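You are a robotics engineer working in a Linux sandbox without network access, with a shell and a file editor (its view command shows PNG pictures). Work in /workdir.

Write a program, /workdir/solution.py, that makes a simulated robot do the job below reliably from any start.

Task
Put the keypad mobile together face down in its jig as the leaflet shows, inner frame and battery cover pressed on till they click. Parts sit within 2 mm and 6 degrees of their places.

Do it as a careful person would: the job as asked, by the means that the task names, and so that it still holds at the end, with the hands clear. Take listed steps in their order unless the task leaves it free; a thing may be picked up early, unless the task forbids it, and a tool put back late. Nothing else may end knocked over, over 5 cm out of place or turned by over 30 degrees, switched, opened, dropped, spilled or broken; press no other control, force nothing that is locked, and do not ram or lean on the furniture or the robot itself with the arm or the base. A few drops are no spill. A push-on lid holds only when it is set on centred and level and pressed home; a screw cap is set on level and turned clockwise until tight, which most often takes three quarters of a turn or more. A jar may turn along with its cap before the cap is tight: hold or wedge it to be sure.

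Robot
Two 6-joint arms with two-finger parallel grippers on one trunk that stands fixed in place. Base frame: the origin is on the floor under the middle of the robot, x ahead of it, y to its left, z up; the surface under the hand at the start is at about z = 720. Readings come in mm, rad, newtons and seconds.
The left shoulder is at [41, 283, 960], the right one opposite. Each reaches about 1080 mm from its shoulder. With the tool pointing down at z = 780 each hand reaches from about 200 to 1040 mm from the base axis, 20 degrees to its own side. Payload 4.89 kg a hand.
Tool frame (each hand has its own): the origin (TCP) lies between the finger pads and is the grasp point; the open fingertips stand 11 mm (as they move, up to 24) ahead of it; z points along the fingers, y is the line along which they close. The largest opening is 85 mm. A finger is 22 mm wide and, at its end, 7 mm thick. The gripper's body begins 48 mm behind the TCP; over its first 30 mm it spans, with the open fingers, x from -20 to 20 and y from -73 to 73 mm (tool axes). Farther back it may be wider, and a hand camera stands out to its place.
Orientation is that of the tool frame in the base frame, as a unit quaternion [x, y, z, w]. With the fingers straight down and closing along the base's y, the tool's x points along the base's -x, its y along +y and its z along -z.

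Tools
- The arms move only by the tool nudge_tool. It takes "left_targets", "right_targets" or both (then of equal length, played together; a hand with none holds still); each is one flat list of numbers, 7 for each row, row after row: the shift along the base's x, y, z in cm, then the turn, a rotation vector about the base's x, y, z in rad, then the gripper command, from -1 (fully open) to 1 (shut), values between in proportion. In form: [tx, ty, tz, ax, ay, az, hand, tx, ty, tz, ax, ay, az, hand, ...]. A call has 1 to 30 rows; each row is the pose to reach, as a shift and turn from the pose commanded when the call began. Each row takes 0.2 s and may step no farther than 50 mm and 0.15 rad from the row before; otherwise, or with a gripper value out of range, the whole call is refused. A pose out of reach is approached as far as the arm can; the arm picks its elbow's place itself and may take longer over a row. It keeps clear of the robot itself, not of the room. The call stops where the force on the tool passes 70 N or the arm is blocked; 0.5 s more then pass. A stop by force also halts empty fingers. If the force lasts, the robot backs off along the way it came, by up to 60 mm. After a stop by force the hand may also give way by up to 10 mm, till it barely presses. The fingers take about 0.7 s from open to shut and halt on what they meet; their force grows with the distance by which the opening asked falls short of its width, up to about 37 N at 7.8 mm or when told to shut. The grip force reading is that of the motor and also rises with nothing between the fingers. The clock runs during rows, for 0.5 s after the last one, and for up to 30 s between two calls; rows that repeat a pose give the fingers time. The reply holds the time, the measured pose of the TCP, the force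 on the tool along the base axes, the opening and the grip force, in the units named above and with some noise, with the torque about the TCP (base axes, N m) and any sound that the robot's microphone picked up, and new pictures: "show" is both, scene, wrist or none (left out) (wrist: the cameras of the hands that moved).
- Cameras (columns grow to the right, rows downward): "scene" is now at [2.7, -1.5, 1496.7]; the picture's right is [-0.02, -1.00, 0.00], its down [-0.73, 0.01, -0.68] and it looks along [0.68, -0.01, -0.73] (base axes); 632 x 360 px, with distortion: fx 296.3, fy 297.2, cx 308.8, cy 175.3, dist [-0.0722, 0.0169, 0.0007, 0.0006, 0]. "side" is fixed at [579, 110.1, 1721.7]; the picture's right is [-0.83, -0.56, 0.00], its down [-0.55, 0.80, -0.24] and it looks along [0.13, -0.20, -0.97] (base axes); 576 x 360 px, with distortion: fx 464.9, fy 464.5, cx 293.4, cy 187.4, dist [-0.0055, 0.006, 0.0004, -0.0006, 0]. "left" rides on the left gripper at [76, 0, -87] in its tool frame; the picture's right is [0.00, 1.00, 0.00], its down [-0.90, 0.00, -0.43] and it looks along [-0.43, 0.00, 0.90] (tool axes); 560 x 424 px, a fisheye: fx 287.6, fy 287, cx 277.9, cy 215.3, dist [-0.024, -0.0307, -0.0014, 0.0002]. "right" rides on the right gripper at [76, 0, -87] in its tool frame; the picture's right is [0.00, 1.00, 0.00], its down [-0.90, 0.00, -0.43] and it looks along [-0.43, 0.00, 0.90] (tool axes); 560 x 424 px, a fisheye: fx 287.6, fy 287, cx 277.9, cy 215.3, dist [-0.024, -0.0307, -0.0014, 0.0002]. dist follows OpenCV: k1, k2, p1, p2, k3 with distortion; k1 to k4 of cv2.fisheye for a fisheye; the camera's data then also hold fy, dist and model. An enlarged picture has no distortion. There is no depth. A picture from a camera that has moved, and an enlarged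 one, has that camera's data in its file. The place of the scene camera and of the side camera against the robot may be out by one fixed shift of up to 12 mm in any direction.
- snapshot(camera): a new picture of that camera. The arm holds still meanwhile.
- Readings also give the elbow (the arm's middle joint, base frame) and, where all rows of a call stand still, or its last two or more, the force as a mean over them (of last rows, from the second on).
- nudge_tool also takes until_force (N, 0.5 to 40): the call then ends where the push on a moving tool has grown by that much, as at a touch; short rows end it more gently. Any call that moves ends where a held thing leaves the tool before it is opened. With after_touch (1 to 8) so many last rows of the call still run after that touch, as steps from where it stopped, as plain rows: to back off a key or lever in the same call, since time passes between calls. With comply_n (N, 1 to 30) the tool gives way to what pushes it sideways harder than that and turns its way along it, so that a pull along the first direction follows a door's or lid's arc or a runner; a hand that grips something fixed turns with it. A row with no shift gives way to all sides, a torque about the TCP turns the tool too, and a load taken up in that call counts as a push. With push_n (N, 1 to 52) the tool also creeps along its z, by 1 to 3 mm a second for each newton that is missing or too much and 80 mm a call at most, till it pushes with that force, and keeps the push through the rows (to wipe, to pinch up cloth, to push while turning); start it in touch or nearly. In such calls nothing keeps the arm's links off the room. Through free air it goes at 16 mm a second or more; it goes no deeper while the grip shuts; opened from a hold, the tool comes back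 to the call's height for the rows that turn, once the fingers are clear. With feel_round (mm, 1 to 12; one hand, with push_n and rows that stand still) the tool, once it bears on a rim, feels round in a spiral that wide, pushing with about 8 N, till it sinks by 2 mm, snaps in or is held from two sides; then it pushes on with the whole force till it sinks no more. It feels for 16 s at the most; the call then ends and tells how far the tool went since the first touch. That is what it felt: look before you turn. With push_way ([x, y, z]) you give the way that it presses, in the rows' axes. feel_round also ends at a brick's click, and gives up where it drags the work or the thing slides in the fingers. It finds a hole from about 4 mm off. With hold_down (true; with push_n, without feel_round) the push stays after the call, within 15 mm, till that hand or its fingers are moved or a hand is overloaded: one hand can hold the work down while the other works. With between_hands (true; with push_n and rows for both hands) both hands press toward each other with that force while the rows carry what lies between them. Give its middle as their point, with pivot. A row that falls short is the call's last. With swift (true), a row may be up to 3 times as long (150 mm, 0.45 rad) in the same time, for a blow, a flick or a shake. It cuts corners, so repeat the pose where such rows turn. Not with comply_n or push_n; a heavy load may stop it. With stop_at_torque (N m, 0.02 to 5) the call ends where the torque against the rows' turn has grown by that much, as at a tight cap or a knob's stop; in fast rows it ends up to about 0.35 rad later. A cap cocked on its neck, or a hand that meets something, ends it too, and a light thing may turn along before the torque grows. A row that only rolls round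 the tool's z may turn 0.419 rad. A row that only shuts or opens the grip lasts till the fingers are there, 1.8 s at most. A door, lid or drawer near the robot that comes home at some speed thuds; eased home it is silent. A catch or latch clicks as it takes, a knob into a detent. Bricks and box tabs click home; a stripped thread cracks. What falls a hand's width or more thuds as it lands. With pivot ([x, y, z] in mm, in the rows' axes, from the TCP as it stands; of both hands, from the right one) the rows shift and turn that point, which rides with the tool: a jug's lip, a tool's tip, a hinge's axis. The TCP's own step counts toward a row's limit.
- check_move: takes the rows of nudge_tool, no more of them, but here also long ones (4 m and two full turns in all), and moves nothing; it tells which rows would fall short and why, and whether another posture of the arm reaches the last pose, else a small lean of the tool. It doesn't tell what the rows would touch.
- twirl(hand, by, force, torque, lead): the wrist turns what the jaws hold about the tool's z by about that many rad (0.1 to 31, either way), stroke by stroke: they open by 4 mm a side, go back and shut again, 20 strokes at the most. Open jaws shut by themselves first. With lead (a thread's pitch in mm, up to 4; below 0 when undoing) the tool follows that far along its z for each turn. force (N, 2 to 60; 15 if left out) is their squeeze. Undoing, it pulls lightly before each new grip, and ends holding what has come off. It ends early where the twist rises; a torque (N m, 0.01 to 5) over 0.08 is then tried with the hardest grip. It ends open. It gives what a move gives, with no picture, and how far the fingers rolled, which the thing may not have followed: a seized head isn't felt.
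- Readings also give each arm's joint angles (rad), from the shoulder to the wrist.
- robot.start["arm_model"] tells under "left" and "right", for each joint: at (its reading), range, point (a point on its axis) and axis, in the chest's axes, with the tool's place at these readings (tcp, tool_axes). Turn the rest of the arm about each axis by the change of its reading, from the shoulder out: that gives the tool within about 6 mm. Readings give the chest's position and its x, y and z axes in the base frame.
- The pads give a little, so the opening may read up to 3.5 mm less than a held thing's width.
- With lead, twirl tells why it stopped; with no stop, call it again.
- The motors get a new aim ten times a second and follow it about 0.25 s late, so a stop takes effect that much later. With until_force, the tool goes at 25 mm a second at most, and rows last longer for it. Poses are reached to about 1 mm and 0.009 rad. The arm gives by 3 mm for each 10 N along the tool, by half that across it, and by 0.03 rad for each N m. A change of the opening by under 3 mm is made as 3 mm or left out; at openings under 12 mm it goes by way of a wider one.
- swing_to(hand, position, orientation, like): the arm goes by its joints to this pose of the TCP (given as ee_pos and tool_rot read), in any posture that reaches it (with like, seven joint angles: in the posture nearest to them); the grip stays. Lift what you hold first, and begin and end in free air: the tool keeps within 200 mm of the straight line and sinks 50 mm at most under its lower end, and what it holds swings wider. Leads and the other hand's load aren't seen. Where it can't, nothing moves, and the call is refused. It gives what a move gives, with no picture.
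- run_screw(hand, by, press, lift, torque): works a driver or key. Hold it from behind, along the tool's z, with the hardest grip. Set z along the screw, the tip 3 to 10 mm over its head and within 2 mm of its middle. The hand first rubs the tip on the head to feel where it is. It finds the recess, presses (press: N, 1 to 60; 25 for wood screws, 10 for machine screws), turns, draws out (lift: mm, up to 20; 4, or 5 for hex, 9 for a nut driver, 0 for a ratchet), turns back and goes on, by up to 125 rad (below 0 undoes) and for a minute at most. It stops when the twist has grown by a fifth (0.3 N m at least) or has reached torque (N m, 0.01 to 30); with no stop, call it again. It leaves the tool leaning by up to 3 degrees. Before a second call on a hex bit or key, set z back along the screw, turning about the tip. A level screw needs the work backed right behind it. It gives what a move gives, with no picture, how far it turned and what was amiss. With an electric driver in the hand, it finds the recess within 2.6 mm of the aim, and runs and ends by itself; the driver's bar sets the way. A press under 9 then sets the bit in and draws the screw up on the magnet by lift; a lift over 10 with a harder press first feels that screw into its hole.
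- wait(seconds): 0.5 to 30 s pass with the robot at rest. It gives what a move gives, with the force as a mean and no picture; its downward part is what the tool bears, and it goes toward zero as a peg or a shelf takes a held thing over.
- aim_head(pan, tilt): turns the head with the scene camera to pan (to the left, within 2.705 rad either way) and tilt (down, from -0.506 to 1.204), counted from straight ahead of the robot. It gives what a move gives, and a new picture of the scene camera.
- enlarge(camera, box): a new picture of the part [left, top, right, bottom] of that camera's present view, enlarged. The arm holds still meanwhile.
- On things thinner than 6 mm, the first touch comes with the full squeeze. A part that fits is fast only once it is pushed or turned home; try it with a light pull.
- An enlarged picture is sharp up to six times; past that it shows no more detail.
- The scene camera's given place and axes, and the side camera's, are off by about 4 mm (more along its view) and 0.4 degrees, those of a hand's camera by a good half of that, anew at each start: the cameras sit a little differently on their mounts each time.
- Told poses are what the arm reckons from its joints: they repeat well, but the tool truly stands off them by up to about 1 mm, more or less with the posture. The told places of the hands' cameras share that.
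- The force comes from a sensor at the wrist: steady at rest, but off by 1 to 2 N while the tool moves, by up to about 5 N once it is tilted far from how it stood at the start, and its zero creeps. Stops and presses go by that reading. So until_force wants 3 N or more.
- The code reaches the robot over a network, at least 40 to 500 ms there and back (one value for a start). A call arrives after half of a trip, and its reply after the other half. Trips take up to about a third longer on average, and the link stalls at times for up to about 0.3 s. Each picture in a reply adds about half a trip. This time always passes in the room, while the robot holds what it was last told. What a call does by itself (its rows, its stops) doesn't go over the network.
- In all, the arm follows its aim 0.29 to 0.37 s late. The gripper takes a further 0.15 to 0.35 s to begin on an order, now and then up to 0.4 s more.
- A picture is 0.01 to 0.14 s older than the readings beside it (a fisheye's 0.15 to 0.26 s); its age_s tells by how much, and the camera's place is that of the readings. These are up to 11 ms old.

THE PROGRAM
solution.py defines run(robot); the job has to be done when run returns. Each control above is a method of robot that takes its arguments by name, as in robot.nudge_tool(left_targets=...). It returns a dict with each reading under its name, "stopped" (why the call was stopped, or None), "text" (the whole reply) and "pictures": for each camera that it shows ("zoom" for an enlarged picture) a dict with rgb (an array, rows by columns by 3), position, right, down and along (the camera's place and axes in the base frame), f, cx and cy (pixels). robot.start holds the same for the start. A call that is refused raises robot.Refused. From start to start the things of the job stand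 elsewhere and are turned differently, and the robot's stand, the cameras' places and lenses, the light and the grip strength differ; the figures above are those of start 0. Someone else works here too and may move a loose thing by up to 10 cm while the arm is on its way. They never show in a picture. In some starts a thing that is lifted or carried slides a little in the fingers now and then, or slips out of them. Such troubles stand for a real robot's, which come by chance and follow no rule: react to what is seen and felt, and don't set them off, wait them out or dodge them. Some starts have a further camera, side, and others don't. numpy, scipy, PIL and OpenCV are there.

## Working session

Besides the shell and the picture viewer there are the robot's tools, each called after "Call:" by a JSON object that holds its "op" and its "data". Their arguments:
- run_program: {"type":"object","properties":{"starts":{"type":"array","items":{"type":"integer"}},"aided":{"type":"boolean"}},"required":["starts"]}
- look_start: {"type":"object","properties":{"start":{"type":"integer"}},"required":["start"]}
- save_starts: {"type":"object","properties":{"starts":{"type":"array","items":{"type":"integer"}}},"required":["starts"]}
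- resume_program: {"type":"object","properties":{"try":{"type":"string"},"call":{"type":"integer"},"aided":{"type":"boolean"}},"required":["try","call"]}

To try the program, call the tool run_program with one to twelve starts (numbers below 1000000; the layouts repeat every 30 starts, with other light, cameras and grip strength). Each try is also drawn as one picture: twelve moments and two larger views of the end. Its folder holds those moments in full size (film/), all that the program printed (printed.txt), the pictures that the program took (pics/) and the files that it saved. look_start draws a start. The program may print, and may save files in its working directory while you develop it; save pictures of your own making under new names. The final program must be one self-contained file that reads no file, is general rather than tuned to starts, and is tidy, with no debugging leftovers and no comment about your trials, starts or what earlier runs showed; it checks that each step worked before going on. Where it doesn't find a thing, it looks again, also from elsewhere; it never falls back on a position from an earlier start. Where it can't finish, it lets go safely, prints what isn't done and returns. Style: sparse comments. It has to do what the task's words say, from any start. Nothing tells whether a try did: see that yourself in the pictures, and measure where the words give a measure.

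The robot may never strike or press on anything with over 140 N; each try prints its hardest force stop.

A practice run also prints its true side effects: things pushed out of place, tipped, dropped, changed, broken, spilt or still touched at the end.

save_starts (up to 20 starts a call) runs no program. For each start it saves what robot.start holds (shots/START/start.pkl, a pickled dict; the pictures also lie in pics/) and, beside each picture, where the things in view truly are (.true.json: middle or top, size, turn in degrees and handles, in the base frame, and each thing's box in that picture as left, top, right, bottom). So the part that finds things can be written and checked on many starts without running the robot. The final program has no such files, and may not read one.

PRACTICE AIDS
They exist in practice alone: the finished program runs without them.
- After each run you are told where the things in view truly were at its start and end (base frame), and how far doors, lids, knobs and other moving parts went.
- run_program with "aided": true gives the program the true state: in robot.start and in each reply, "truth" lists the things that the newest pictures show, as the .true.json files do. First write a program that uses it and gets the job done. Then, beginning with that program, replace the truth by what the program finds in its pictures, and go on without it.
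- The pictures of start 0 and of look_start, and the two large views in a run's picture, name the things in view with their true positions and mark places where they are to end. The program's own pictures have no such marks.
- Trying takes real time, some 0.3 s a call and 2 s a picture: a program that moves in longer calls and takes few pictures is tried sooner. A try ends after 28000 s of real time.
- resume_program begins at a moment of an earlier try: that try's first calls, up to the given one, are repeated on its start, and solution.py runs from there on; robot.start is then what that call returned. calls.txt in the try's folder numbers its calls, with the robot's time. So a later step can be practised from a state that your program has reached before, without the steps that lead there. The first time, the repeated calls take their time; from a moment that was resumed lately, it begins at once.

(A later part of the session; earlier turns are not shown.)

```bash
cd /workdir; cat runs/$(ls runs | tail -1)/notes.txt | cut -c1-220
```

```text
[38] chart 32s missing [] jig [790.64  18.17 720.  ] y-89.9 t0.0
[48] plan front shell right True 0 0.00 0.00 0.00
[52]   spot#8 pick front shell [ 709.01 -134.99  720.71] y3.6 t0.1 d [0.59 0.17 0.71] m 0.91
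[60]   spot#9 pick front shell [ 708.99 -135.85  720.1 ] y3.8 t0.0 d [-0.03 -0.86  0.02] m 0.85
[64]   spot#10 sight jig [790.88  18.53 720.49] y-90.4 t0.0 d [0.24 0.36 0.49] m 0.88
[64]   spot#11 place front shell [790.51  17.61 756.55] y-90.0 t0.3 d [ 0.66 -1.26  0.96] m 0.92
[70] proud front shell 0.56 [-0.02  0.2   0.56] [-0.7 -0.4  1.2] 1.71
[72] plan earpiece left False 1 0.00 0.00 0.00
[77]   spot#12 pick earpiece [812.91 244.42 719.96] y-19.5 t0.0 d [ 0.27  0.25 -0.04] m 0.99
[82]   spot#13 pick earpiece [812.61 245.06 719.04] y-20.1 t0.0 d [-0.31  0.64 -0.  ] m 1.00
[89] plan earpiece left True 2 0.00 -7.50 0.00
[93]   spot#14 pick earpiece [679.94  17.75 719.89] y-89.8 t0.0 d [-0.7  -0.42 -0.11] m 0.84
[98]   spot#15 pick earpiece [679.45  18.63 719.09] y-89.3 t0.0 d [-0.5   0.87  0.  ] m 0.81
[102]   spot#16 sight front shell [789.59  19.94 735.73] y-90.4 t0.0 d [-1.06  1.77 -0.27] m 0.87
[102]   spot#17 place earpiece [790.01  71.71 757.58] y-90.6 t0.1 d [ 0.25 -0.61 -0.  ] m 0.97
[106] proud earpiece -0.07 [ 0.69  0.09 -0.07] [0.6 0.4 1.3] 0.66
[108] plan charging socket left True 0 0.00 -7.50 0.00
[112]   spot#18 pick charging socket [532.04 -43.79 719.92] y-48.1 t0.0 d [-1.6   2.04 -0.08] m 0.83
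[117]   spot#19 pick charging socket [531.77 -45.11 719.23] y-47.9 t0.0 d [-0.27 -1.32 -0.  ] m 0.99
[121]   spot#20 sight front shell [788.55  20.04 735.6 ] y-90.2 t0.0 d [-2.09  1.87 -0.4 ] m 0.94
[121]   spot#21 place charging socket [789.8  -36.95 757.14] y-90.5 t0.1 d [-0.05 -0.62  0.  ] m 0.96
[127] proud charging socket 0.51 [ 0.19 -0.15  0.51] [1.2 0.1 1. ] 0.62
[129] plan display left True 2 0.00 0.00 0.00
[133]   spot#22 pick display [927.21 146.09 720.06] y146.0 t0.1 d [1.19 0.23 0.06] m 0.98
[138]   spot#23 pick display [927.23 145.13 719.23] y145.5 t0.0 d [ 0.02 -0.97  0.  ] m 0.54
[142]   spot#24 sight front shell [789.13  17.9  735.69] y-90.2 t0.0 d [-1.51 -0.27 -0.31] m 0.69
[142]   spot#25 place display [789.26  43.33 757.24] y-90.2 t0.1 d [-0.81  0.36  0.01] m 0.96
```

```bash
cd /workdir && ls -la && wc -l src/* && cat mk.sh && cat src/a_head.py src/b_shapes.py src/c_vision.py
```

```text
total 236
drwxr-xr-x  8 agent agent  4096 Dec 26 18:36 .
drwxr-xr-x 22 root  root   4096 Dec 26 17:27 ..
-rw-r--r--  1 agent agent 62509 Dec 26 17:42 alltruth.pkl
-rw-r--r--  1 agent agent  1788 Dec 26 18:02 cal1.py
-rw-r--r--  1 agent agent   372 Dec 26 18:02 cal1b.py
-rw-r--r--  1 agent agent  1283 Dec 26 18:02 cal1c.py
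-rw-r--r--  1 agent agent  1028 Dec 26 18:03 cal1d.py
-rw-r--r--  1 agent agent  1614 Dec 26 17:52 dev.py
-rw-r--r--  1 agent agent  1599 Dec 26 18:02 devfit.py
-rw-r--r--  1 agent agent  2448 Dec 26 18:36 devlog.py
-rw-r--r--  1 agent agent  1483 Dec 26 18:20 dv.py
-rw-r--r--  1 agent agent   837 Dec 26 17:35 ex1.py
-rw-r--r--  1 agent agent  1615 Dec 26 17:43 ex2.py
-rw-r--r--  1 agent agent  2431 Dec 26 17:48 ex3.py
-rw-r--r--  1 agent agent  1675 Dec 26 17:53 ex4.py
-rw-r--r--  1 agent agent  1043 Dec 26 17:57 ex5.py
-rw-r--r--  1 agent agent  1419 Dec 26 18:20 ex6.py
-rw-r--r--  1 agent agent  4246 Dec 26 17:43 lib0.py
-rwxr-xr-x  1 agent agent    98 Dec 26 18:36 mk.sh
-rw-r--r--  1 agent agent   429 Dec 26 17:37 mont.py
-rw-r--r--  1 agent agent   563 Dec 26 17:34 ov.py
-rw-r--r--  1 agent agent   910 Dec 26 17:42 ov2.py
drwxr-xr-x  2 agent agent  4096 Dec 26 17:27 pics
drwxr-xr-x 15 agent agent  4096 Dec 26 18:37 runs
drwxr-xr-x 22 agent agent  4096 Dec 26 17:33 shots
-rw-r--r--  1 agent agent 55000 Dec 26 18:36 solution.py
drwxr-xr-x  2 agent agent  4096 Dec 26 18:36 src
drwxr-xr-x  3 agent agent  4096 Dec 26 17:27 start0
-rw-r--r--  1 agent agent   906 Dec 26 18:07 t1.py
drwxr-xr-x  2 agent agent  4096 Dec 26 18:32 tmp
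   70 src/a_head.py
   82 src/b_shapes.py
  245 src/c_vision.py
   73 src/d_models.py
  159 src/e_arm.py
   89 src/f_bench.py
   62 src/g_grasp.py
  295 src/h_job.py
 1075 total
#!/bin/sh
cd /workdir; cat src/[a-z]_*.py devlog.py $1 > solution.py; python -c "import solution"
"""Assembles the keypad mobile in its jig. Lengths in mm, angles in rad."""
from itertools import product

import cv2
import numpy as np
from scipy.ndimage import gaussian_filter1d
from scipy.spatial.transform import Rotation as Rot

TABLE = 720.0
UP = np.array([0.0, 0.0, 1.0])


def turn(yaw):
    return Rot.from_rotvec([0, 0, yaw])


def wrap(angle, period=2 * np.pi):
    return (angle + period / 2) % period - period / 2


class Pose:
    def __init__(self, p, r=None):
        self.p = np.array(p, float)
        self.r = Rot.identity() if r is None else r

    def __matmul__(self, other):
        return Pose(self.apply(other.p), self.r * other.r)

    def apply(self, points):
        return self.r.apply(points) + self.p

    def inv(self):
        return Pose(-self.r.inv().apply(self.p), self.r.inv())

    def moved(self, shift):
        return Pose(self.p + shift, self.r)

    @property
    def yaw(self):
        x = self.r.apply([1, 0, 0])
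        return np.arctan2(x[1], x[0])

    @property
    def tilt(self):
        return np.arccos(np.clip(self.r.apply(UP)[2], -1, 1))


class Box:
    def __init__(self, pose, low, high):
        self.pose, self.low, self.high = pose, np.array(low, float), np.array(high, float)

    def gap(self, points):
        """How far points lie outside the box; below zero inside."""
        local = self.pose.inv().apply(points)
        return np.maximum(self.low - local, local - self.high).max(-1)

    def hides(self, eye, points):
        start = self.pose.inv().apply(eye)
        ray = self.pose.inv().apply(points) - start
        ray[np.abs(ray) < 1e-9] = 1e-9
        a, b = (self.low - start) / ray, (self.high - start) / ray
        enter, leave = np.minimum(a, b).max(1), np.maximum(a, b).min(1)
        return (enter < leave) & (enter < 1) & (leave > 0)

    def corners(self):
        return self.pose.apply(list(product(*zip(self.low, self.high))))


class Trouble(Exception):
    pass

# ---------------------------------------------------------------- shapes

COLOURS = dict(
    table=(128, 140, 152), blue=(55, 95, 180), black=(45, 47, 52), dark=(62, 66, 76), grey=(92, 98, 110),
    pale=(145, 152, 168), silver=(190, 190, 198), white=(225, 228, 235), red=(195, 62, 60),
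    gold=(200, 160, 70), brass=(180, 135, 35), amber=(215, 135, 35), orange=(230, 115, 55),
    yellow=(235, 200, 55), green=(42, 120, 72), navy=(28, 42, 90), brown=(150, 112, 78))


def tone(rgb):
    """Brightness and two colour axes, in which a change of light is a mere offset."""
    r, g, b = np.moveaxis(np.log(np.asarray(rgb, np.float32) + 14), -1, 0)
    return np.stack([(r + g + b) / 3, 0.9 * (r - b), 1.2 * (g - (r + b) / 2)], -1)


class Patch:
    """A level rectangle with round corners; `foot` is the lower end of its side walls."""

    def __init__(self, colour, z, lx, ly=None, r=0.0, x=0.0, y=0.0, foot=None, weight=1.0):
        self.colour, self.z, self.foot, self.weight = colour, z, foot, weight
        self.mid = np.array([x, y], float)
        self.r = lx / 2 if ly is None else max(r, 0.01)
        self.core = np.array([lx, ly or lx]) / 2 - self.r

    def distance(self, xy):
        d = np.abs(xy - self.mid) - self.core
        return np.linalg.norm(np.maximum(d, 0), axis=-1) + np.minimum(d.max(-1), 0) - self.r

    def rim(self, gap):
        points, normals = [], []
        for k, sign in enumerate([(1, 1), (-1, 1), (-1, -1), (1, -1)]):
            corner = self.mid + self.core * sign
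            n = int(round(self.r * np.pi / 2 / min(gap, 0.6 * self.r + 0.5)))
            for a in (k + (np.arange(n) + 0.5) / max(n, 1)) * np.pi / 2:
                normals.append(np.array([np.cos(a), np.sin(a)]))
                points.append(corner + self.r * normals[-1])
            out = np.array([np.cos((k + 1) * np.pi / 2), np.sin((k + 1) * np.pi / 2)])
            length = 2 * self.core[k % 2]
            n = int(round(length / gap))
            for t in (np.arange(n) + 0.5) / max(n, 1) * length:
                normals.append(out)
                points.append(corner + self.r * out + t * np.array([-out[1], out[0]]))
        return np.array(points), np.array(normals)


class Shape:
    """The edges and colours of a thing seen from above; later patches cover earlier ones."""

    def __init__(self, patches, period=2 * np.pi, height=0.0):
        self.patches, self.period = patches, period
        self.height = max(height, *(patch.z for patch in patches))
        body = patches[0]
        self.size = 2 * (body.core + body.r)
        self.top = body.z
        gap = np.clip(self.size.sum() / 70, 0.6, 2.0)
        rows = []
        for k, patch in enumerate(patches):
            xy, out = patch.rim(gap)
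            inner, outer = self.cover(xy - 0.3 * out), self.cover(xy + 0.3 * out)
            for q, n, i, o in zip(xy, out, inner, outer):
                if i != k or o > k or not patch.weight:
                    continue
                step = tone(COLOURS[patches[o].colour if o >= 0 else 'table']) - tone(COLOURS[patch.colour])
                rows.append([*q, patch.z, *n, 0, *step, patch.weight, o < 0, 0, k])
                if patch.foot is not None:
                    rows.append([*q, patch.foot, *n, 0, *step, patch.weight, o < 0, 1, k])
        rows = np.array(rows)
        self.points, self.normals, self.steps = rows[:, :3], rows[:, 3:6], rows[:, 6:9]
        self.weights, self.outer, self.foot = rows[:, 9], rows[:, 10] > 0, rows[:, 11] > 0
        self.patch = rows[:, 12].astype(int)
        self.faint = ~self.steps.any(1)

    def cover(self, xy):
        index = np.full(len(xy), -1)
        for k, patch in enumerate(self.patches):
            index[patch.distance(xy) < 0] = k
        return index

    def box(self, pose, margin=0.0):
        half = self.size / 2 + margin
        return Box(pose, [*-half, 0], [*half, self.height])

# ---------------------------------------------------------------- vision

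class View:
    """One picture with its camera. `covers` are boxes that stand in the way."""

    def __init__(self, picture, mount=None, covers=()):
        self.rgb = picture.get('rgb')
        axes = np.array([picture['right'], picture['down'], picture['along']], float).T
        self.told = Pose(picture['position'], Rot.from_matrix(axes))
        self.pose = self.told if mount is None else self.told @ mount
        self.focal = np.array([picture['f'], picture.get('fy', picture['f'])])
        self.centre = np.array([picture['cx'], picture['cy']])
        self.model, self.dist = picture.get('model'), picture.get('dist')
        self.covers = list(covers)

    def project(self, points, pose=None):
        x, y, z = (pose or self.pose).inv().apply(points).T
        z = np.maximum(z, 1e-3)
        a, b, k = x / z, y / z, self.dist
        r2 = a * a + b * b + 1e-12
        if self.model == 'fisheye':
            t = np.arctan(np.sqrt(r2))
            m = t * (1 + k[0] * t**2 + k[1] * t**4 + k[2] * t**6 + k[3] * t**8) / np.sqrt(r2)
            a, b = a * m, b * m
        elif k is not None:
            m = 1 + k[0] * r2 + k[1] * r2**2 + k[4] * r2**3
            a, b = (a * m + 2 * k[2] * a * b + k[3] * (r2 + 2 * a * a),
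                    b * m + 2 * k[3] * a * b + k[2] * (r2 + 2 * b * b))
        return self.centre + self.focal * np.stack([a, b], -1)

    def sees(self, points, pixels, margin=3):
        height, width = self.rgb.shape[:2]
        ok = (pixels > margin).all(1) & (pixels < [width - 1 - margin, height - 1 - margin]).all(1)
        if self.model == 'fisheye':
            ok &= np.linalg.norm(pixels - self.centre, axis=1) < 0.9 * self.focal[0]
        for cover in self.covers:
            ok[ok] = ~cover.hides(self.pose.p, points[ok])
        return ok

    def detail(self, point):
        """Pixels to the millimetre at a point."""
        return self.focal[0] / max((self.pose.inv().apply(point))[2], 1)

    def sample(self, pixels, blur=0.0):
        rgb = self.rgb.astype(np.float32)
        if blur > 0.3:
            rgb = cv2.GaussianBlur(rgb, (0, 0), blur)
        pixels = np.clip(pixels, -10, 10000).astype(np.float32)
        return cv2.remap(rgb, pixels[..., 0], pixels[..., 1], cv2.INTER_LINEAR, borderMode=cv2.BORDER_REPLICATE)


class Plan:
    """Views redrawn as a map of the plane z = 0 of `pose`, with the colour edges in it."""

    def __init__(self, views, pose, half, scale):
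        self.pose, self.scale = pose, scale
        self.half = np.ceil(np.array(half) * scale).astype(int)
        ys, xs = np.mgrid[-self.half[1]:self.half[1] + 1, -self.half[0]:self.half[0] + 1] / scale
        points = pose.apply(np.stack([xs, ys, 0 * xs], -1).reshape(-1, 3))
        self.rgb = np.zeros(xs.shape + (3,), np.float32)
        slope = np.zeros(xs.shape + (2, 3), np.float32)
        depth = np.zeros(xs.shape, np.float32)
        for view in views:
            pixels = view.project(points)
            seen = view.sees(points, pixels, 1).reshape(xs.shape)
            if not seen.any():
                continue
            inside = cv2.distanceTransform(seen.astype(np.uint8), cv2.DIST_C, 3)
            rgb = view.sample(pixels.reshape(xs.shape + (2,)), 0.4 * view.detail(points[seen.ravel()].mean(0)) / scale)
            smooth = tone(cv2.GaussianBlur(rgb, (0, 0), 0.9))
            use = (inside > depth) & (inside > 2)
            self.rgb[use], depth[use] = rgb[use], inside[use]
            slope[use] = np.stack(np.gradient(smooth, axis=(1, 0)), 2)[use]
        self.seen = depth > 0
        self.contrast = np.sqrt((slope**2).sum((2, 3)))
        unit = slope / np.hypot(self.contrast, 0.03)[:, :, None, None]
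        gx, gy = unit[:, :, 0], unit[:, :, 1]
        self.layers = [np.dstack([gx, (gx**2 - gy**2).sum(-1)]), np.dstack([gy, 2 * (gx * gy).sum(-1)])]

    def points(self, rows, columns):
        xy = (np.stack([columns, rows], -1) - self.half) / self.scale
        return self.pose.apply(np.c_[xy, np.zeros(len(xy))])

    def search(self, shape, yaws, allowed=None, count=1, signed=False):
        """The best places of a shape whose top lies in the plane, as (score, pose), best first."""
        use = ~shape.foot & (np.abs(shape.points[:, 2] - shape.top) < 4)
        weights = shape.weights[use] / shape.weights[use].sum()
        steps = shape.steps[use] / (np.linalg.norm(shape.steps[use], axis=1, keepdims=True) + 1e-6)
        plain = np.where(shape.outer[use], 0.4 if signed else 1.0, shape.faint[use])
        reach = int(np.linalg.norm(shape.points[:, :2], axis=1).max() * self.scale) + 2
        if allowed is None:
            allowed = np.ones(self.seen.shape, bool)
        rows, columns = np.nonzero(allowed)
        if not len(rows):
            return []
        top, left, bottom, right = rows.min(), columns.min(), rows.max() + 1, columns.max() + 1
        layers = [np.pad(a, ((reach, reach), (reach, reach), (0, 0)))[top:bottom + 2 * reach, left:right + 2 * reach]
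                  for a in self.layers]
        best = np.full((bottom - top, right - left), -1, np.float32)
        best_yaw = np.zeros_like(best)
        for yaw in yaws:
            spot = np.rint(turn(yaw).apply(shape.points[use])[:, :2] * self.scale).astype(int) + reach
            nx, ny, _ = turn(yaw).apply(shape.normals[use]).T
            score = 0
            for layer, n, twice in zip(layers, (nx, ny), (nx**2 - ny**2, 2 * nx * ny)):
                kernel = np.zeros((2 * reach + 1, 2 * reach + 1, 4), np.float32)
                np.add.at(kernel, (spot[:, 1], spot[:, 0]),
                          np.c_[steps * (n * (1 - plain))[:, None], twice * plain] * weights[:, None])
                score = score + cv2.matchTemplate(layer, kernel, cv2.TM_CCORR)
            best_yaw[score > best] = yaw
            best = np.maximum(best, score)
        best[~allowed[top:bottom, left:right]] = -1
        found = []
        for _ in range(count):
            row, column = np.unravel_index(best.argmax(), best.shape)
            if best[row, column] <= 0:
                break
            r = self.pose.r * turn(best_yaw[row, column])
            at = self.points([row + top], [column + left])[0]
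            found.append((float(best[row, column]), Pose(at - r.apply(UP) * shape.top, r)))
            cv2.circle(best, (int(column), int(row)), int(shape.size.min() * self.scale * 0.6), -1, -1)
        return found


def yaw_range(shape, scale, spread=np.pi):
    step = min(2.0 / (np.linalg.norm(shape.size) / 2 * scale), 0.25)
    spread = min(spread, shape.period / 2)
    return np.linspace(-spread, spread, 2 * int(np.ceil(spread / step)) + 1) if spread > 0.01 else [0.0]


def find_edges(shape, view, pose, span):
    """Looks for each edge of the shape across its expected place, `span` mm to either side."""
    points, normals = pose.apply(shape.points), pose.r.apply(shape.normals)
    ray = view.pose.p - points
    facing = (ray * normals).sum(1) / np.linalg.norm(ray, axis=1)
    walled = np.array([p.foot is not None for p in shape.patches])[shape.patch]
    crease = walled & ~shape.foot & (facing > 0)
    pixels = view.project(points)
    shown = ~shape.faint & (~shape.foot | (facing > 0)) & (~crease | (facing > 0.15))
    index = np.nonzero(shown & view.sees(points, pixels, 5))[0]
    if not len(index):
        return index, np.zeros((0, 2)), np.zeros((0, 2)), np.zeros(0)
    points, normals, pixels, crease = points[index], normals[index], pixels[index], crease[index]
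    along = view.project(points + 0.1 * np.cross(pose.r.apply(UP), normals)) - pixels
    along /= np.linalg.norm(along, axis=1, keepdims=True)
    across = along[:, ::-1] * [1, -1]
    across *= np.sign(((view.project(points + 0.1 * normals) - pixels) * across).sum(1))[:, None]
    span = max(span * view.detail(pose.p), 1.5)
    offsets = np.arange(-np.ceil(span) - 3, np.ceil(span) + 3.1, 0.5)
    line = pixels[:, None] + offsets[:, None] * across[:, None]
    strips = view.sample(np.concatenate([line + k * along[:, None] for k in range(-2, 3)]))
    profile = strips.reshape((5,) + line.shape[:2] + (3,)).mean(0)
    slope = 2 * gaussian_filter1d(tone(profile), 1.8, axis=1, order=1)
    steps = np.where(crease[:, None], [-1.0, 0, 0], shape.steps[index])
    steps /= np.linalg.norm(steps, axis=1, keepdims=True) + 1e-6
    free = shape.outer[index] & ~crease
    response = np.where(free[:, None], np.linalg.norm(slope * [0.7, 1.3, 1.3], axis=2), (slope * steps[:, None]).sum(2))
    peaks = (response >= np.roll(response, 1, 1)) & (response >= np.roll(response, -1, 1)) & (np.abs(offsets) <= span)
    rank = np.where(peaks, np.sqrt(np.maximum(response, 0)) * np.exp(-0.5 * (offsets / span)**2), 0)
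    rows, at = np.arange(len(index)), rank.argmax(1)
    strength = np.where(rank.max(1) > 0, response[rows, at], 0)
    # The place comes from the plain grey levels, which blur shifts to neither side.
    plain = gaussian_filter1d(profile, 1.8, axis=1, order=1)
    plain = (plain * plain[rows, at][:, None]).sum(2)
    at = np.clip(at, 4, len(offsets) - 5)
    for _ in range(3):
        at = at + (plain[rows, at + 1] > plain[rows, at]) - (plain[rows, at - 1] > plain[rows, at])
    a, b, c = plain[rows, at - 1], plain[rows, at], plain[rows, at + 1]
    offset = offsets[at] + 0.5 * np.clip(0.5 * (a - c) / np.minimum(a - 2 * b + c, -1e-9), -1, 1)
    weight = shape.weights[index] * np.where(crease, 0.25, 1) * np.clip(strength / 0.02 - 0.4, 0, 1)
    return index, pixels + offset[:, None] * across, across, weight


def nudged(pose, change):
    return Pose(pose.p + change[:3], Rot.from_rotvec(change[3:6]) * pose.r)


def fit(shape, views, guess, slack, spans=(1.5, 0.7, 0.3, 0.2), mount=None):
    """Fits a shape's pose to the edges in the views.

    `slack` is the doubt about the guess in x, y, z and the three turns. With `mount`, six more
    values are fitted: how the camera truly sits. Returns the pose, the share of the edges in
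    view that were found, the share in view, and the mount.
    """
    slack = np.array(slack, float)
    x = np.zeros(len(slack))

    def misses(x, edges):
        pose = nudged(guess, x)
        return np.concatenate([
            ((view.project(pose.apply(shape.points[index]), mount and view.told @ nudged(mount, x[6:])) - at)
             * across).sum(1) / view.detail(pose.p) for view, (index, at, across, _) in edges])

    for span in spans:
        if mount:
            for view in views:
                view.pose = view.told @ nudged(mount, x[6:])
        edges = [(view, find_edges(shape, view, nudged(guess, x), span)) for view in views]
        edges = [e for e in edges if len(e[1][0])]
        if sum(len(e[1][0]) for e in edges) < 12:
            return guess, 0.0, 0.0, mount
        weight = np.concatenate([e[1][3] for e in edges])
        pixel = 1 / np.mean([view.detail(guess.p) for view, _ in edges])
        width = max(span / 4, 0.4 * pixel)
        tiny = 1e-3 * slack
        miss = misses(x, edges)
        slopes = np.stack([(misses(x + d, edges) - miss) / d.sum() for d in np.diag(tiny)], 1)
        change = np.zeros(len(x))
        for soft in (2, 1.5, 1, 1, 1):
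            left = miss + slopes @ change
            w = weight / (1 + (left / (soft * width))**2)**2 / (3 * width)**2
            change = -np.linalg.solve(slopes.T @ (slopes * w[:, None]) + np.diag(slack**-2.0),
                                      slopes.T @ (w * miss) + x / slack**2)
        x = x + change
    index = np.concatenate([e[1][0] for e in edges])
    good = (np.abs(misses(x, edges)) < max(0.2, 1.2 * pixel)) & (weight > 0)
    support = (shape.weights[index] * good).sum() / shape.weights[index].sum()
    in_view = shape.weights[np.unique(index[~shape.foot[index]])].sum() / shape.weights[~shape.foot & ~shape.faint].sum()
    return nudged(guess, x), support, in_view, mount and nudged(mount, x[6:])


def spot(shape, view, near, radius, spread=np.pi, rise=0.3, tilt=0.003):
    """Finds a shape around a pose in one view; returns its pose and how well it matches."""
    scale = min(3.0, 110 / shape.size.max(), 150 / radius)
    plane = near @ Pose(shape.top * UP)
    plan = Plan([view], plane, [radius + np.linalg.norm(shape.size) / 2] * 2, scale)
    allowed = cv2.circle(np.zeros(plan.seen.shape, np.uint8), plan.half.tolist(), int(radius * scale) + 1, 1, -1)
    found = plan.search(shape, yaw_range(shape, scale, spread), allowed > 0)
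    if not found:
        return near, 0.0
    spans = [span for span in (4, 2.5) if span * scale < 3] + [1.5, 0.7, 0.4, 0.3]
    pose, support, in_view, _ = fit(shape, [view], found[0][1], [3, 3, rise, tilt, tilt, 0.1], spans)
    return pose, support * min(1, in_view / 0.25)


def calibrate(views, jig):
    """How a camera sits on its hand, from views of the jig with the wrist turned."""
    poses, matches = zip(*[spot(JIG, view, jig, 20, 0.1, 3.0) for view in views])
    rows = np.vstack([np.c_[np.eye(3), -view.told.r.as_matrix()] for view in views] + [np.c_[np.zeros((3, 3)), np.eye(3) / 20]])
    x = np.linalg.lstsq(rows, np.concatenate([pose.p for pose in poses] + [np.zeros(3)]), rcond=None)[0]
    jig, support, _, mount = fit(JIG, views, Pose(x[:3], poses[np.argmax(matches)].r),
                                 [3, 3, 3, 0.002, 0.002, 0.02, 2, 2, 2, 0.003, 0.003, 0.003],
                                 (2.5, 1.5, 1, 0.7, 0.5), Pose(x[3:]))
    return jig, mount, support
```

```bash
cd /workdir && cat src/d_models.py src/e_arm.py
```

```text
# ---------------------------------------------------------------- the things

# Every thing has x towards the phone's foot and z = 0 at its underside.
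JIG = Shape([Patch('brown', 7.5, 160.2, 83.9, 4, foot=0)], np.pi)
SHAPES = {
    'jig': JIG,
    'front shell': Shape([Patch('blue', 4, 128, 56, 6, foot=0.3),
                          Patch('black', 1.5, 36, 30, 1, x=-25),
                          Patch('table', 1.5, 42, 36, 2, x=23, weight=0.5)], height=10),
    'earpiece': Shape([Patch('red', 5, 9, 18, 1, foot=0)]
                      + [Patch('gold', 5, 2.5, y=y, weight=2) for y in (-5, 5)], np.pi),
    'charging socket': Shape([Patch('silver', 5, 10, 14, 1, foot=0),
                              Patch('gold', 5, 4, 10, weight=2)], np.pi),
    'display': Shape([Patch('white', 4.5, 42, 36, 1, foot=0),
                      Patch('silver', 4.5, 38, 32, 1, weight=0.2),
                      Patch('amber', 4.5, 16, 18, 1, x=13, weight=2)]),
    'keypad': Shape([Patch('pale', 6.7, 46, 40, 1, foot=1.5),
                     Patch('dark', 6.7, 6, 34, 1, x=-18)]
                    + [Patch('dark', 6.7, 3.25, x=x, y=y)
                       for x in (-8.2, 0, 8.2, 16.4) for y in (-11.55, 0, 11.55)]),
    'main board': Shape([Patch('green', 1.6, 120, 44, 1.5, foot=0),
                         Patch('silver', 3, 28, 30, x=-36, y=-1),
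                         Patch('silver', 3, 18, 14, x=-6.5, y=-9)]
                        + [Patch('gold', 2.2, 5, 3, x=53.5, y=y) for y in (-6, 0, 6)]),
    'inner frame': Shape([Patch('grey', 6.8, 128, 56, 5.5, foot=0)]
                         + [Patch('grey', 8, lx, ly, x=x) for x, lx, ly in
                            ((-54.5, 11, 22), (-40, 14, 14), (-22, 18, 32), (-3.5, 15, None), (32, 54, 46))]
                         + [Patch('gold', 6.8, 2.7, x=55, y=y, weight=2) for y in (-6, 0, 6)], height=9),
    'camera': Shape([Patch('black', 5.5, 12, 12, 1, foot=0),
                     Patch('silver', 5.5, 9), Patch('navy', 5.5, 6)], np.pi / 2),
    'vibration motor': Shape([Patch('brass', 5.5, 13, foot=0), Patch('black', 5.5, 8)], 0.01),
    'torch lamp': Shape([Patch('yellow', 5.5, 9, 20, 1, foot=0)]
                        + [Patch('white', 5.5, 5.6, y=y) for y in (-5, 5)], np.pi),
    'ringer': Shape([Patch('orange', 5.5, 16, 30, 2, foot=0), Patch('pale', 5.5, 12, 25)], np.pi),
    'battery': Shape([Patch('black', 5.5, 52, 44, 1.5, foot=0),
                      Patch('white', 5.5, 47, 39),
                      Patch('red', 5.5, 8, 40, x=22)]
                     + [Patch('gold', 5.5, 4, 4, x=24, y=y) for y in (-6, 0, 6)]),
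    'battery cover': Shape([Patch('blue', 7, 128, 56, 6, foot=0),
                            Patch('white', 7, 6, 17, 2.5, x=-55, weight=2),
                            Patch('silver', 7, 11.8, x=-40.5, weight=2),
                            Patch('black', 7, 6.8, x=-40.5, weight=2)]),
}
BOARD_REST = 8.0


class Part:
    """A step of the leaflet: the part sits at x, z on `guide`; the fingertips stay `hold` over its underside."""

    def __init__(self, name, guide, x, z, hold, clicks=False):
        self.name, self.guide, self.hold, self.clicks = name, guide, hold, clicks
        self.shape, self.seat = SHAPES[name], Pose([x, 0, z])
        self.long = self.shape.size[0] > 85


STEPS = [Part('front shell', 'jig', 0, 16, 0.8),
         Part('earpiece', 'front shell', -54, 1.5, 2.2),
         Part('charging socket', 'front shell', 55, 1.5, 2.2),
         Part('display', 'front shell', -25, 1.5, 2.0),
         Part('keypad', 'front shell', 23, 0, 3.7),
         Part('main board', 'front shell', 0, 6.8, -2.0),
         Part('inner frame', 'front shell', 0, 4, 1.5, clicks=True),
         Part('camera', 'inner frame', -40, 6.8, 2.3),
         Part('vibration motor', 'inner frame', -3.5, 6.8, 2.3),
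         Part('torch lamp', 'inner frame', -54.5, 6.8, 2.3),
         Part('ringer', 'inner frame', -22, 6.8, 2.3),
         Part('battery', 'inner frame', 32, 6.8, 2.3),
         Part('battery cover', 'inner frame', 0, 6.8, 1.5, clicks=True)]
SHELL_POSTS = [(np.minimum(s * a, s * b), np.maximum(s * a, s * b))
               for a, b in (((59.5, 14, 0), (64, 22.5, 10)), ((50, 19.5, 0), (60, 27, 10)))
               for s in np.array([(1, 1, 1), (1, -1, 1), (-1, 1, 1), (-1, -1, 1)])]


# ---------------------------------------------------------------- the arms

DOWN = Rot.from_quat([0, 1, 0, 0])
FULL_STRETCH = 811.0


def pointing_down(yaw, lean=0.0):
    """The camera lies on the side that faces away from `yaw`; a lean above zero raises it."""
    return turn(yaw) * Rot.from_rotvec([0, lean, 0]) * DOWN


def heading(r):
    y = r.apply([0, 1, 0])
    return np.arctan2(-y[0], y[1])


def tip(width):
    """How far the fingertips stand ahead of the TCP."""
    return np.interp(width, [0, 12, 22.4, 30.4, 36.5, 44.5, 56.4, 62.3, 70.5, 85.1],
                     [24.6, 25, 24.9, 24.2, 23.7, 22.5, 20.5, 19.1, 16.9, 11.5])


def hand_boxes(tool, width):
    half, end = width / 2, tip(width)
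    boxes = [Box(tool, [-22, -75, -90], [22, 75, -46])]
    for s in (-1, 1):
        for x, y, z in [(12.5, (half - 1.5, half + 15), (end - 40, end + 1)), (21, (half - 3, 75), (-60, end - 28))]:
            low, high = sorted(s * np.array(y))
            boxes.append(Box(tool, [-x, low, z[0]], [x, high, z[1]]))
    return boxes


class Arm:
    def __init__(self, robot, side):
        self.robot, self.side = robot, side
        self.mirror = np.array([1, -1 if side == 'left' else 1, 1])
        self.base = np.array(robot.start['arm_model'][side]['point'][0]) + robot.start['chest position']
        self.rest = Pose([380, -520 * self.mirror[1], 1000], DOWN)
        self.read(robot.start)
        self.aim, self.command = self.tool, -1.0
        self.lens = dict(robot.start['pictures'][side])
        self.camera = self.tool.inv() @ View(self.lens).told
        self.mount = None

    def read(self, reply):
        self.tool = Pose(reply[f'{self.side}_ee_pos'], Rot.from_quat(reply[f'{self.side}_tool_rot']))
        self.width = reply[f'{self.side}_width']
        self.force = np.array(reply[f'{self.side}_wrist_force'])
        self.said = reply['text']
        return reply

    def posture(self, pose):
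        """How far the arm stretches for a pose, and the angle of its last joint."""
        x, _, z = pose.r.as_matrix().T * self.mirror
        wrist = (pose.p - self.base) * self.mirror - 242 * z
        pan = np.arctan2(wrist[1], wrist[0]) - np.arcsin(134 / max(np.hypot(*wrist[:2]), 135))
        out = np.array([np.cos(pan), np.sin(pan), 0])
        lean = np.arctan2(z @ out, -z[2])
        link = out * np.cos(lean) + UP * np.sin(lean)
        elbow_to = wrist - 100 * link
        return np.hypot(elbow_to @ out, elbow_to[2]), np.arctan2(x @ np.cross(link, z), -x @ link)

    def reaches(self, pose, spare=0.0):
        stretch, roll = self.posture(pose)
        return 250 < stretch < FULL_STRETCH - spare and abs(roll) < 3.0 - spare / 50

    def within_reach(self, pose):
        inward = (self.base - pose.p + 242 * pose.r.apply(UP)) * [1, 1, 0]
        inward /= np.linalg.norm(inward)
        for _ in range(6):
            excess = self.posture(pose)[0] - FULL_STRETCH
            if excess > 0:
                pose = pose.moved((excess + 0.5) * inward)
        return pose

    def path(self, goal, step):
        """Poses from here to the goal; the wrist turns the way round that its joint allows."""
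        start = self.aim
        short = wrap(heading(goal.r) - heading(start.r))
        rest = (start.r.inv() * turn(-short) * goal.r).as_rotvec()
        for swing in (short, short - np.copysign(2 * np.pi, short)):
            n = int(np.ceil(max(np.linalg.norm(goal.p - start.p) / step,
                                (abs(swing) + np.linalg.norm(rest)) / 0.13, 1)))
            while True:
                poses = [self.within_reach(Pose(start.p + t * (goal.p - start.p),
                                                turn(t * swing) * start.r * Rot.from_rotvec(t * rest)))
                         for t in np.arange(1, n + 1) / n]
                if np.linalg.norm(np.diff([start.p] + [q.p for q in poses], axis=0), axis=1).max() < 48 or n > 200:
                    break
                n *= 2
            if np.abs(np.diff([self.posture(q)[1] for q in [start] + poses])).max() < 1:
                break
        return poses

    def rows(self, poses, **options):
        flat = []
        for pose in poses:
            flat += [*(pose.p - self.aim.p) / 10, *(pose.r * self.aim.r.inv()).as_rotvec(), self.command]
        reply = self.read(self.robot.nudge_tool(**{f'{self.side}_targets': [float(v) for v in flat]}, **options))
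        self.aim = poses[-1]
        off = self.tool.p - self.aim.p
        if np.linalg.norm(off[:2]) > 2 or (self.tool.r * self.aim.r.inv()).magnitude() > 0.02:
            self.aim = self.tool
        elif reply['stopped'] or abs(off[2]) > 1:
            self.aim = self.aim.moved(off * UP)
        return reply

    def go(self, goal, width=None, step=35.0, hold=0, **options):
        """Returns why the move was stopped, or None."""
        if width is not None:
            self.command = float(np.clip(1 - 2 * width / 85, -1, 1))
        poses = self.path(goal, step)
        poses += poses[-1:] * hold
        while poses:
            count = 30 if (poses[:30][-1].r * self.aim.r.inv()).magnitude() < 0.5 else 22
            stopped = self.rows(poses[:count], **options)['stopped']
            if stopped:
                return stopped
            poses = poses[count:]
        return None

    def settle(self, goal, close=0.45):
        """Goes to a pose and makes up for what the readings show to be left."""
        stopped = self.go(goal, hold=1)
        for _ in range(3):
            off = goal.p - self.tool.p
            if stopped or np.abs(off).max() < close:
                break
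            stopped = self.go(self.aim.moved(np.where(np.abs(off) < close, 0, off)), hold=1)
        return stopped

    def jaws(self, width):
        self.go(self.aim, width, hold=2)

    def touch(self, depth, force=3.0):
        """Lowers the hand gently; tells whether it met something."""
        return self.go(self.aim.moved(-depth * UP), step=1.0, until_force=force) is not None

    def floor(self):
        """The height of the fingertips' lowest edge."""
        return self.tool.p[2] + low_corner(self.tool.r, self.width)[2]

    def in_sight(self, points):
        view = View(self.lens, covers=hand_boxes(self.tool, self.width))
        view.pose = self.tool @ self.camera
        return points[view.sees(points, view.project(points))]

    def look(self, points):
        """An enlarged picture that holds these points."""
        pixels = View(self.lens).project(points, self.tool @ self.camera)
        size = np.array(self.lens['rgb'].shape[1::-1]) - 1.0
        low, high = np.clip(pixels.min(0) - 8, 0, size - 40), np.clip(pixels.max(0) + 8, 40, size)
        reply = self.robot.enlarge(camera=self.side, box=[*map(float, low), *map(float, high)])
        view = View(reply['pictures']['zoom'], self.mount)
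        self.tool = Pose(self.tool.p, view.told.r * self.camera.r.inv())
        view.covers = hand_boxes(self.tool, self.width)
        return view
```

```bash
cd /workdir && cat src/f_bench.py src/g_grasp.py
```

```text
# ---------------------------------------------------------------- the bench

def disc(radius):
    return cv2.getStructuringElement(cv2.MORPH_ELLIPSE, (2 * int(radius) + 1,) * 2)


class Bench:
    """Where things lie, where the table is bare, and where bulky things stand."""
    MIDDLE, HALF, SCALE = np.array([770.0, 0.0]), np.array([450.0, 560.0]), 0.5

    def __init__(self):
        self.jig = None
        self.loose, self.fitted = {}, {}
        self.room = self.bulky = None

    def cells(self, points):
        index = np.rint((np.atleast_2d(points)[:, :2] - self.MIDDLE + self.HALF) * self.SCALE).astype(int)
        return np.clip(index, 0, (2 * self.HALF * self.SCALE).astype(int))

    def at(self, chart, points):
        column, row = self.cells(points).T
        return chart[row, column]

    def paint(self, chart, box, value):
        cv2.fillConvexPoly(chart, cv2.convexHull(self.cells(box.corners()).astype(np.int32)), value)

    def pose(self, name):
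        return self.jig if name == 'jig' else self.fitted[name]

    def jig_boxes(self, margin):
        top = max([20.5] + [pose.p[2] - self.jig.p[2] + SHAPES[name].height for name, pose in self.fitted.items()])
        return [Box(self.jig, [-x - margin, -y - margin, -5], [x + margin, y + margin, z])
                for x, y, z in ((80, 42, 8), (104, 13, 6), (69, 33, top))]

    def obstacles(self, name, margin):
        return self.jig_boxes(margin) + [SHAPES[other].box(pose, margin)
                                         for other, pose in self.loose.items() if other != name]

    def find_jig(self, views):
        plan = Plan(views, Pose([*self.MIDDLE, TABLE + JIG.top]), self.HALF, 0.35)
        found = plan.search(JIG, yaw_range(JIG, 0.35, 0.6) - np.pi / 2, signed=True)
        return found[0][1] if found and found[0][0] > 0.55 else None

    def chart(self, views, names):
        """Finds the named parts in views of the whole bench, the clearest first."""
        plan = Plan(views, Pose([*self.MIDDLE, TABLE + 2]), self.HALF, self.SCALE)
        calm = cv2.erode(((plan.contrast < 0.035) & plan.seen).astype(np.uint8), disc(3))
        _, labels, stats, _ = cv2.connectedComponentsWithStats(calm, connectivity=4)
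        wide = stats[:, 4] > (150 * self.SCALE)**2
        wide[0] = False
        bare = cv2.dilate(wide[labels].astype(np.uint8), disc(4))
        found = []
        for name in names:
            self.loose.pop(name, None)
            found += [(score, name, pose) for score, pose in self.candidates(name, views, bare)]
        for score, name, pose in sorted(found, key=lambda f: -f[0]):
            if name not in self.loose and score > 0.35 and all(
                    box.gap(pose.p + UP) > 0 for box in self.obstacles(name, 2)):
                self.loose[name] = pose
        unknown = 1 - bare
        for box in self.obstacles(None, 12):
            self.paint(unknown, box, 0)
        self.room = cv2.distanceTransform(1 - unknown, cv2.DIST_L2, 5) / self.SCALE
        bulky = cv2.morphologyEx(unknown, cv2.MORPH_OPEN, disc(22 * self.SCALE)) * plan.seen
        self.bulky = (cv2.distanceTransform(bulky, cv2.DIST_L2, 5)
                      - cv2.distanceTransform(1 - bulky, cv2.DIST_L2, 5)) / self.SCALE

    def candidates(self, name, views, bare):
        shape = SHAPES[name]
        scale = 1.0 if shape.size.max() < 25 else 0.65 if shape.size.max() < 60 else 0.45
        z = TABLE + shape.top + BOARD_REST * (name == 'main board')
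        plan = Plan(views, Pose([*self.jig.p[:2] - [40, 0], z]), [290, 400], scale)
        points = plan.points(*np.indices(plan.seen.shape).reshape(2, -1))
        near_bare = self.at(cv2.dilate(bare, disc((shape.size.min() / 2 + 30) * self.SCALE)), points)
        return plan.search(shape, yaw_range(shape, scale), near_bare.reshape(plan.seen.shape) > 0, 4, signed=True)

    def free_places(self, part):
        """Bare places with room for a part and the fingers, those just before the jig first."""
        taken = np.ones(self.room.shape, np.uint8)
        for box in self.obstacles(part and part.name, 0):
            self.paint(taken, box, 0)
        room = np.minimum(self.room, cv2.distanceTransform(taken, cv2.DIST_L2, 5) / self.SCALE)
        points = self.jig.p + np.array(list(product(range(-200, 1, 10), range(-250, 251, 10), [0])))
        wanted = (np.linalg.norm(part.shape.size) / 2 if part else 0) + 25
        cost = (np.linalg.norm(points - self.jig.p + [110, 0, 0], axis=1)
                + 20 * np.maximum(wanted - self.at(room, points), 0) + 2 * np.maximum(self.at(self.bulky, points) + 110, 0))
        return [np.array([*point[:2], TABLE]) for point in points[np.argsort(cost)[:30]]]


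# ---------------------------------------------------------------- grasps

def low_corner(r, width):
    """From the TCP to the lowest edge of the fingertips."""
    return r.apply([np.copysign(11, -r.apply([1, 0, 0])[2]), 0, tip(width)])


def hand_points(width):
    """Points on the fingers, and on the rest of the hand."""
    half, end = width / 2, tip(width)
    rim = [(x, 0) for x in np.linspace(-11, 11, 7)] + [(x, z) for x in (-11, 11) for z in (4, 8, 14, 22, 30)]
    fingers = [(x, half + y, end - z) for x, z in rim for y in (0, 3.7, 7.5)]
    fingers += [(x, half + y, end - z) for x in (-8, 0, 8) for y, z in ((11, 8), (15, 15), (16, 28))]
    body = [(x, y, z) for x in (-18, 18) for y, z in ((half + 22, end - 40), (min(73, half + 45), -45))]
    body += [(x, y, z) for x in (-40, 60, 98) for y in (0, 25) for z in (-72, -105)]
    return [np.vstack([np.array(p), np.array(p) * [1, -1, 1]]) for p in (fingers, body)]


class Grasp:
    """A hold on a part. The hand is turned by `quarter` right angles and by `skew` against it,
    leans by `lean`, and is shifted from its middle by `shift`."""

    def __init__(self, part, arm, direct, quarter, lean, shift, skew):
        self.part, self.arm, self.direct = part, arm, direct
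        self.quarter, self.lean, self.shift, self.skew = quarter, lean, shift, skew
        self.width = part.shape.size[1 - quarter % 2]
        self.opening = min(85.0, (self.width + 9) / np.cos(skew) + 22 * abs(np.tan(skew)))
        self.hold = part.hold if direct else min(part.hold, 0.4)
        self.cost = (np.degrees(abs(lean)) * (1.5 if direct and not part.long else 0.7)
                     + 0.25 * abs(shift) + np.degrees(abs(skew)) + 15 * (skew != 0))

    def tool(self, pose):
        r = pointing_down(self.quarter * np.pi / 2 + self.skew, self.lean)
        corner = low_corner(r, self.width - 2)
        slope = max(abs(np.tan(self.lean)), 1e-6)
        depth = 0.6 * (self.part.shape.top - self.hold)
        inward = (r.apply([0, 0, tip(self.width - 2)]) - corner) * [1, 1, 0]
        middle = inward / np.linalg.norm(inward) * (min(depth / slope, 22) - depth * slope) / 2
        anchor = turn(self.quarter * np.pi / 2).apply([self.shift, 0, self.hold])
        return pose @ Pose(anchor - middle - corner, r)

    def clash(self, tool, boxes, bench, opening):
        """A cost for how deep the hand would stand in other things."""
        fingers, body = (tool.apply(points) for points in hand_points(opening))
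        points = np.vstack([fingers, body])
        depth = max([0] + [-box.gap(points).min() for box in boxes])
        height = points[:, 2] - TABLE
        inside = bench.at(bench.bulky, points) + 6 - np.where(height > 82, 0.3 * height, 0)
        return 20 * depth + 3 * max(0, inside.max())


def grasps(part, arms, direct):
    turns = [0, 2] if part.long or (direct and part.shape.period > 2) else range(4)
    steepest = 38 if part.long or not direct else 12
    leans = np.radians([0] + [s * a for a in [2, 4, *range(6, steepest + 1, 3)] for s in (1, -1)])
    skews = np.radians([0, 15, -15, 25, -25, 35, -35] if part.long and not direct else [0])
    reach = 30 if part.long else 7.5 if abs(part.seat.p[0]) > 50 and direct else max(part.shape.size.min() / 2 - 10, 0)
    options = [Grasp(part, arm, direct, *choice) for arm in arms
               for choice in product(turns, leans, np.unique(np.linspace(-reach, reach, 5)), skews)]
    return sorted(options, key=lambda grasp: grasp.cost)
```

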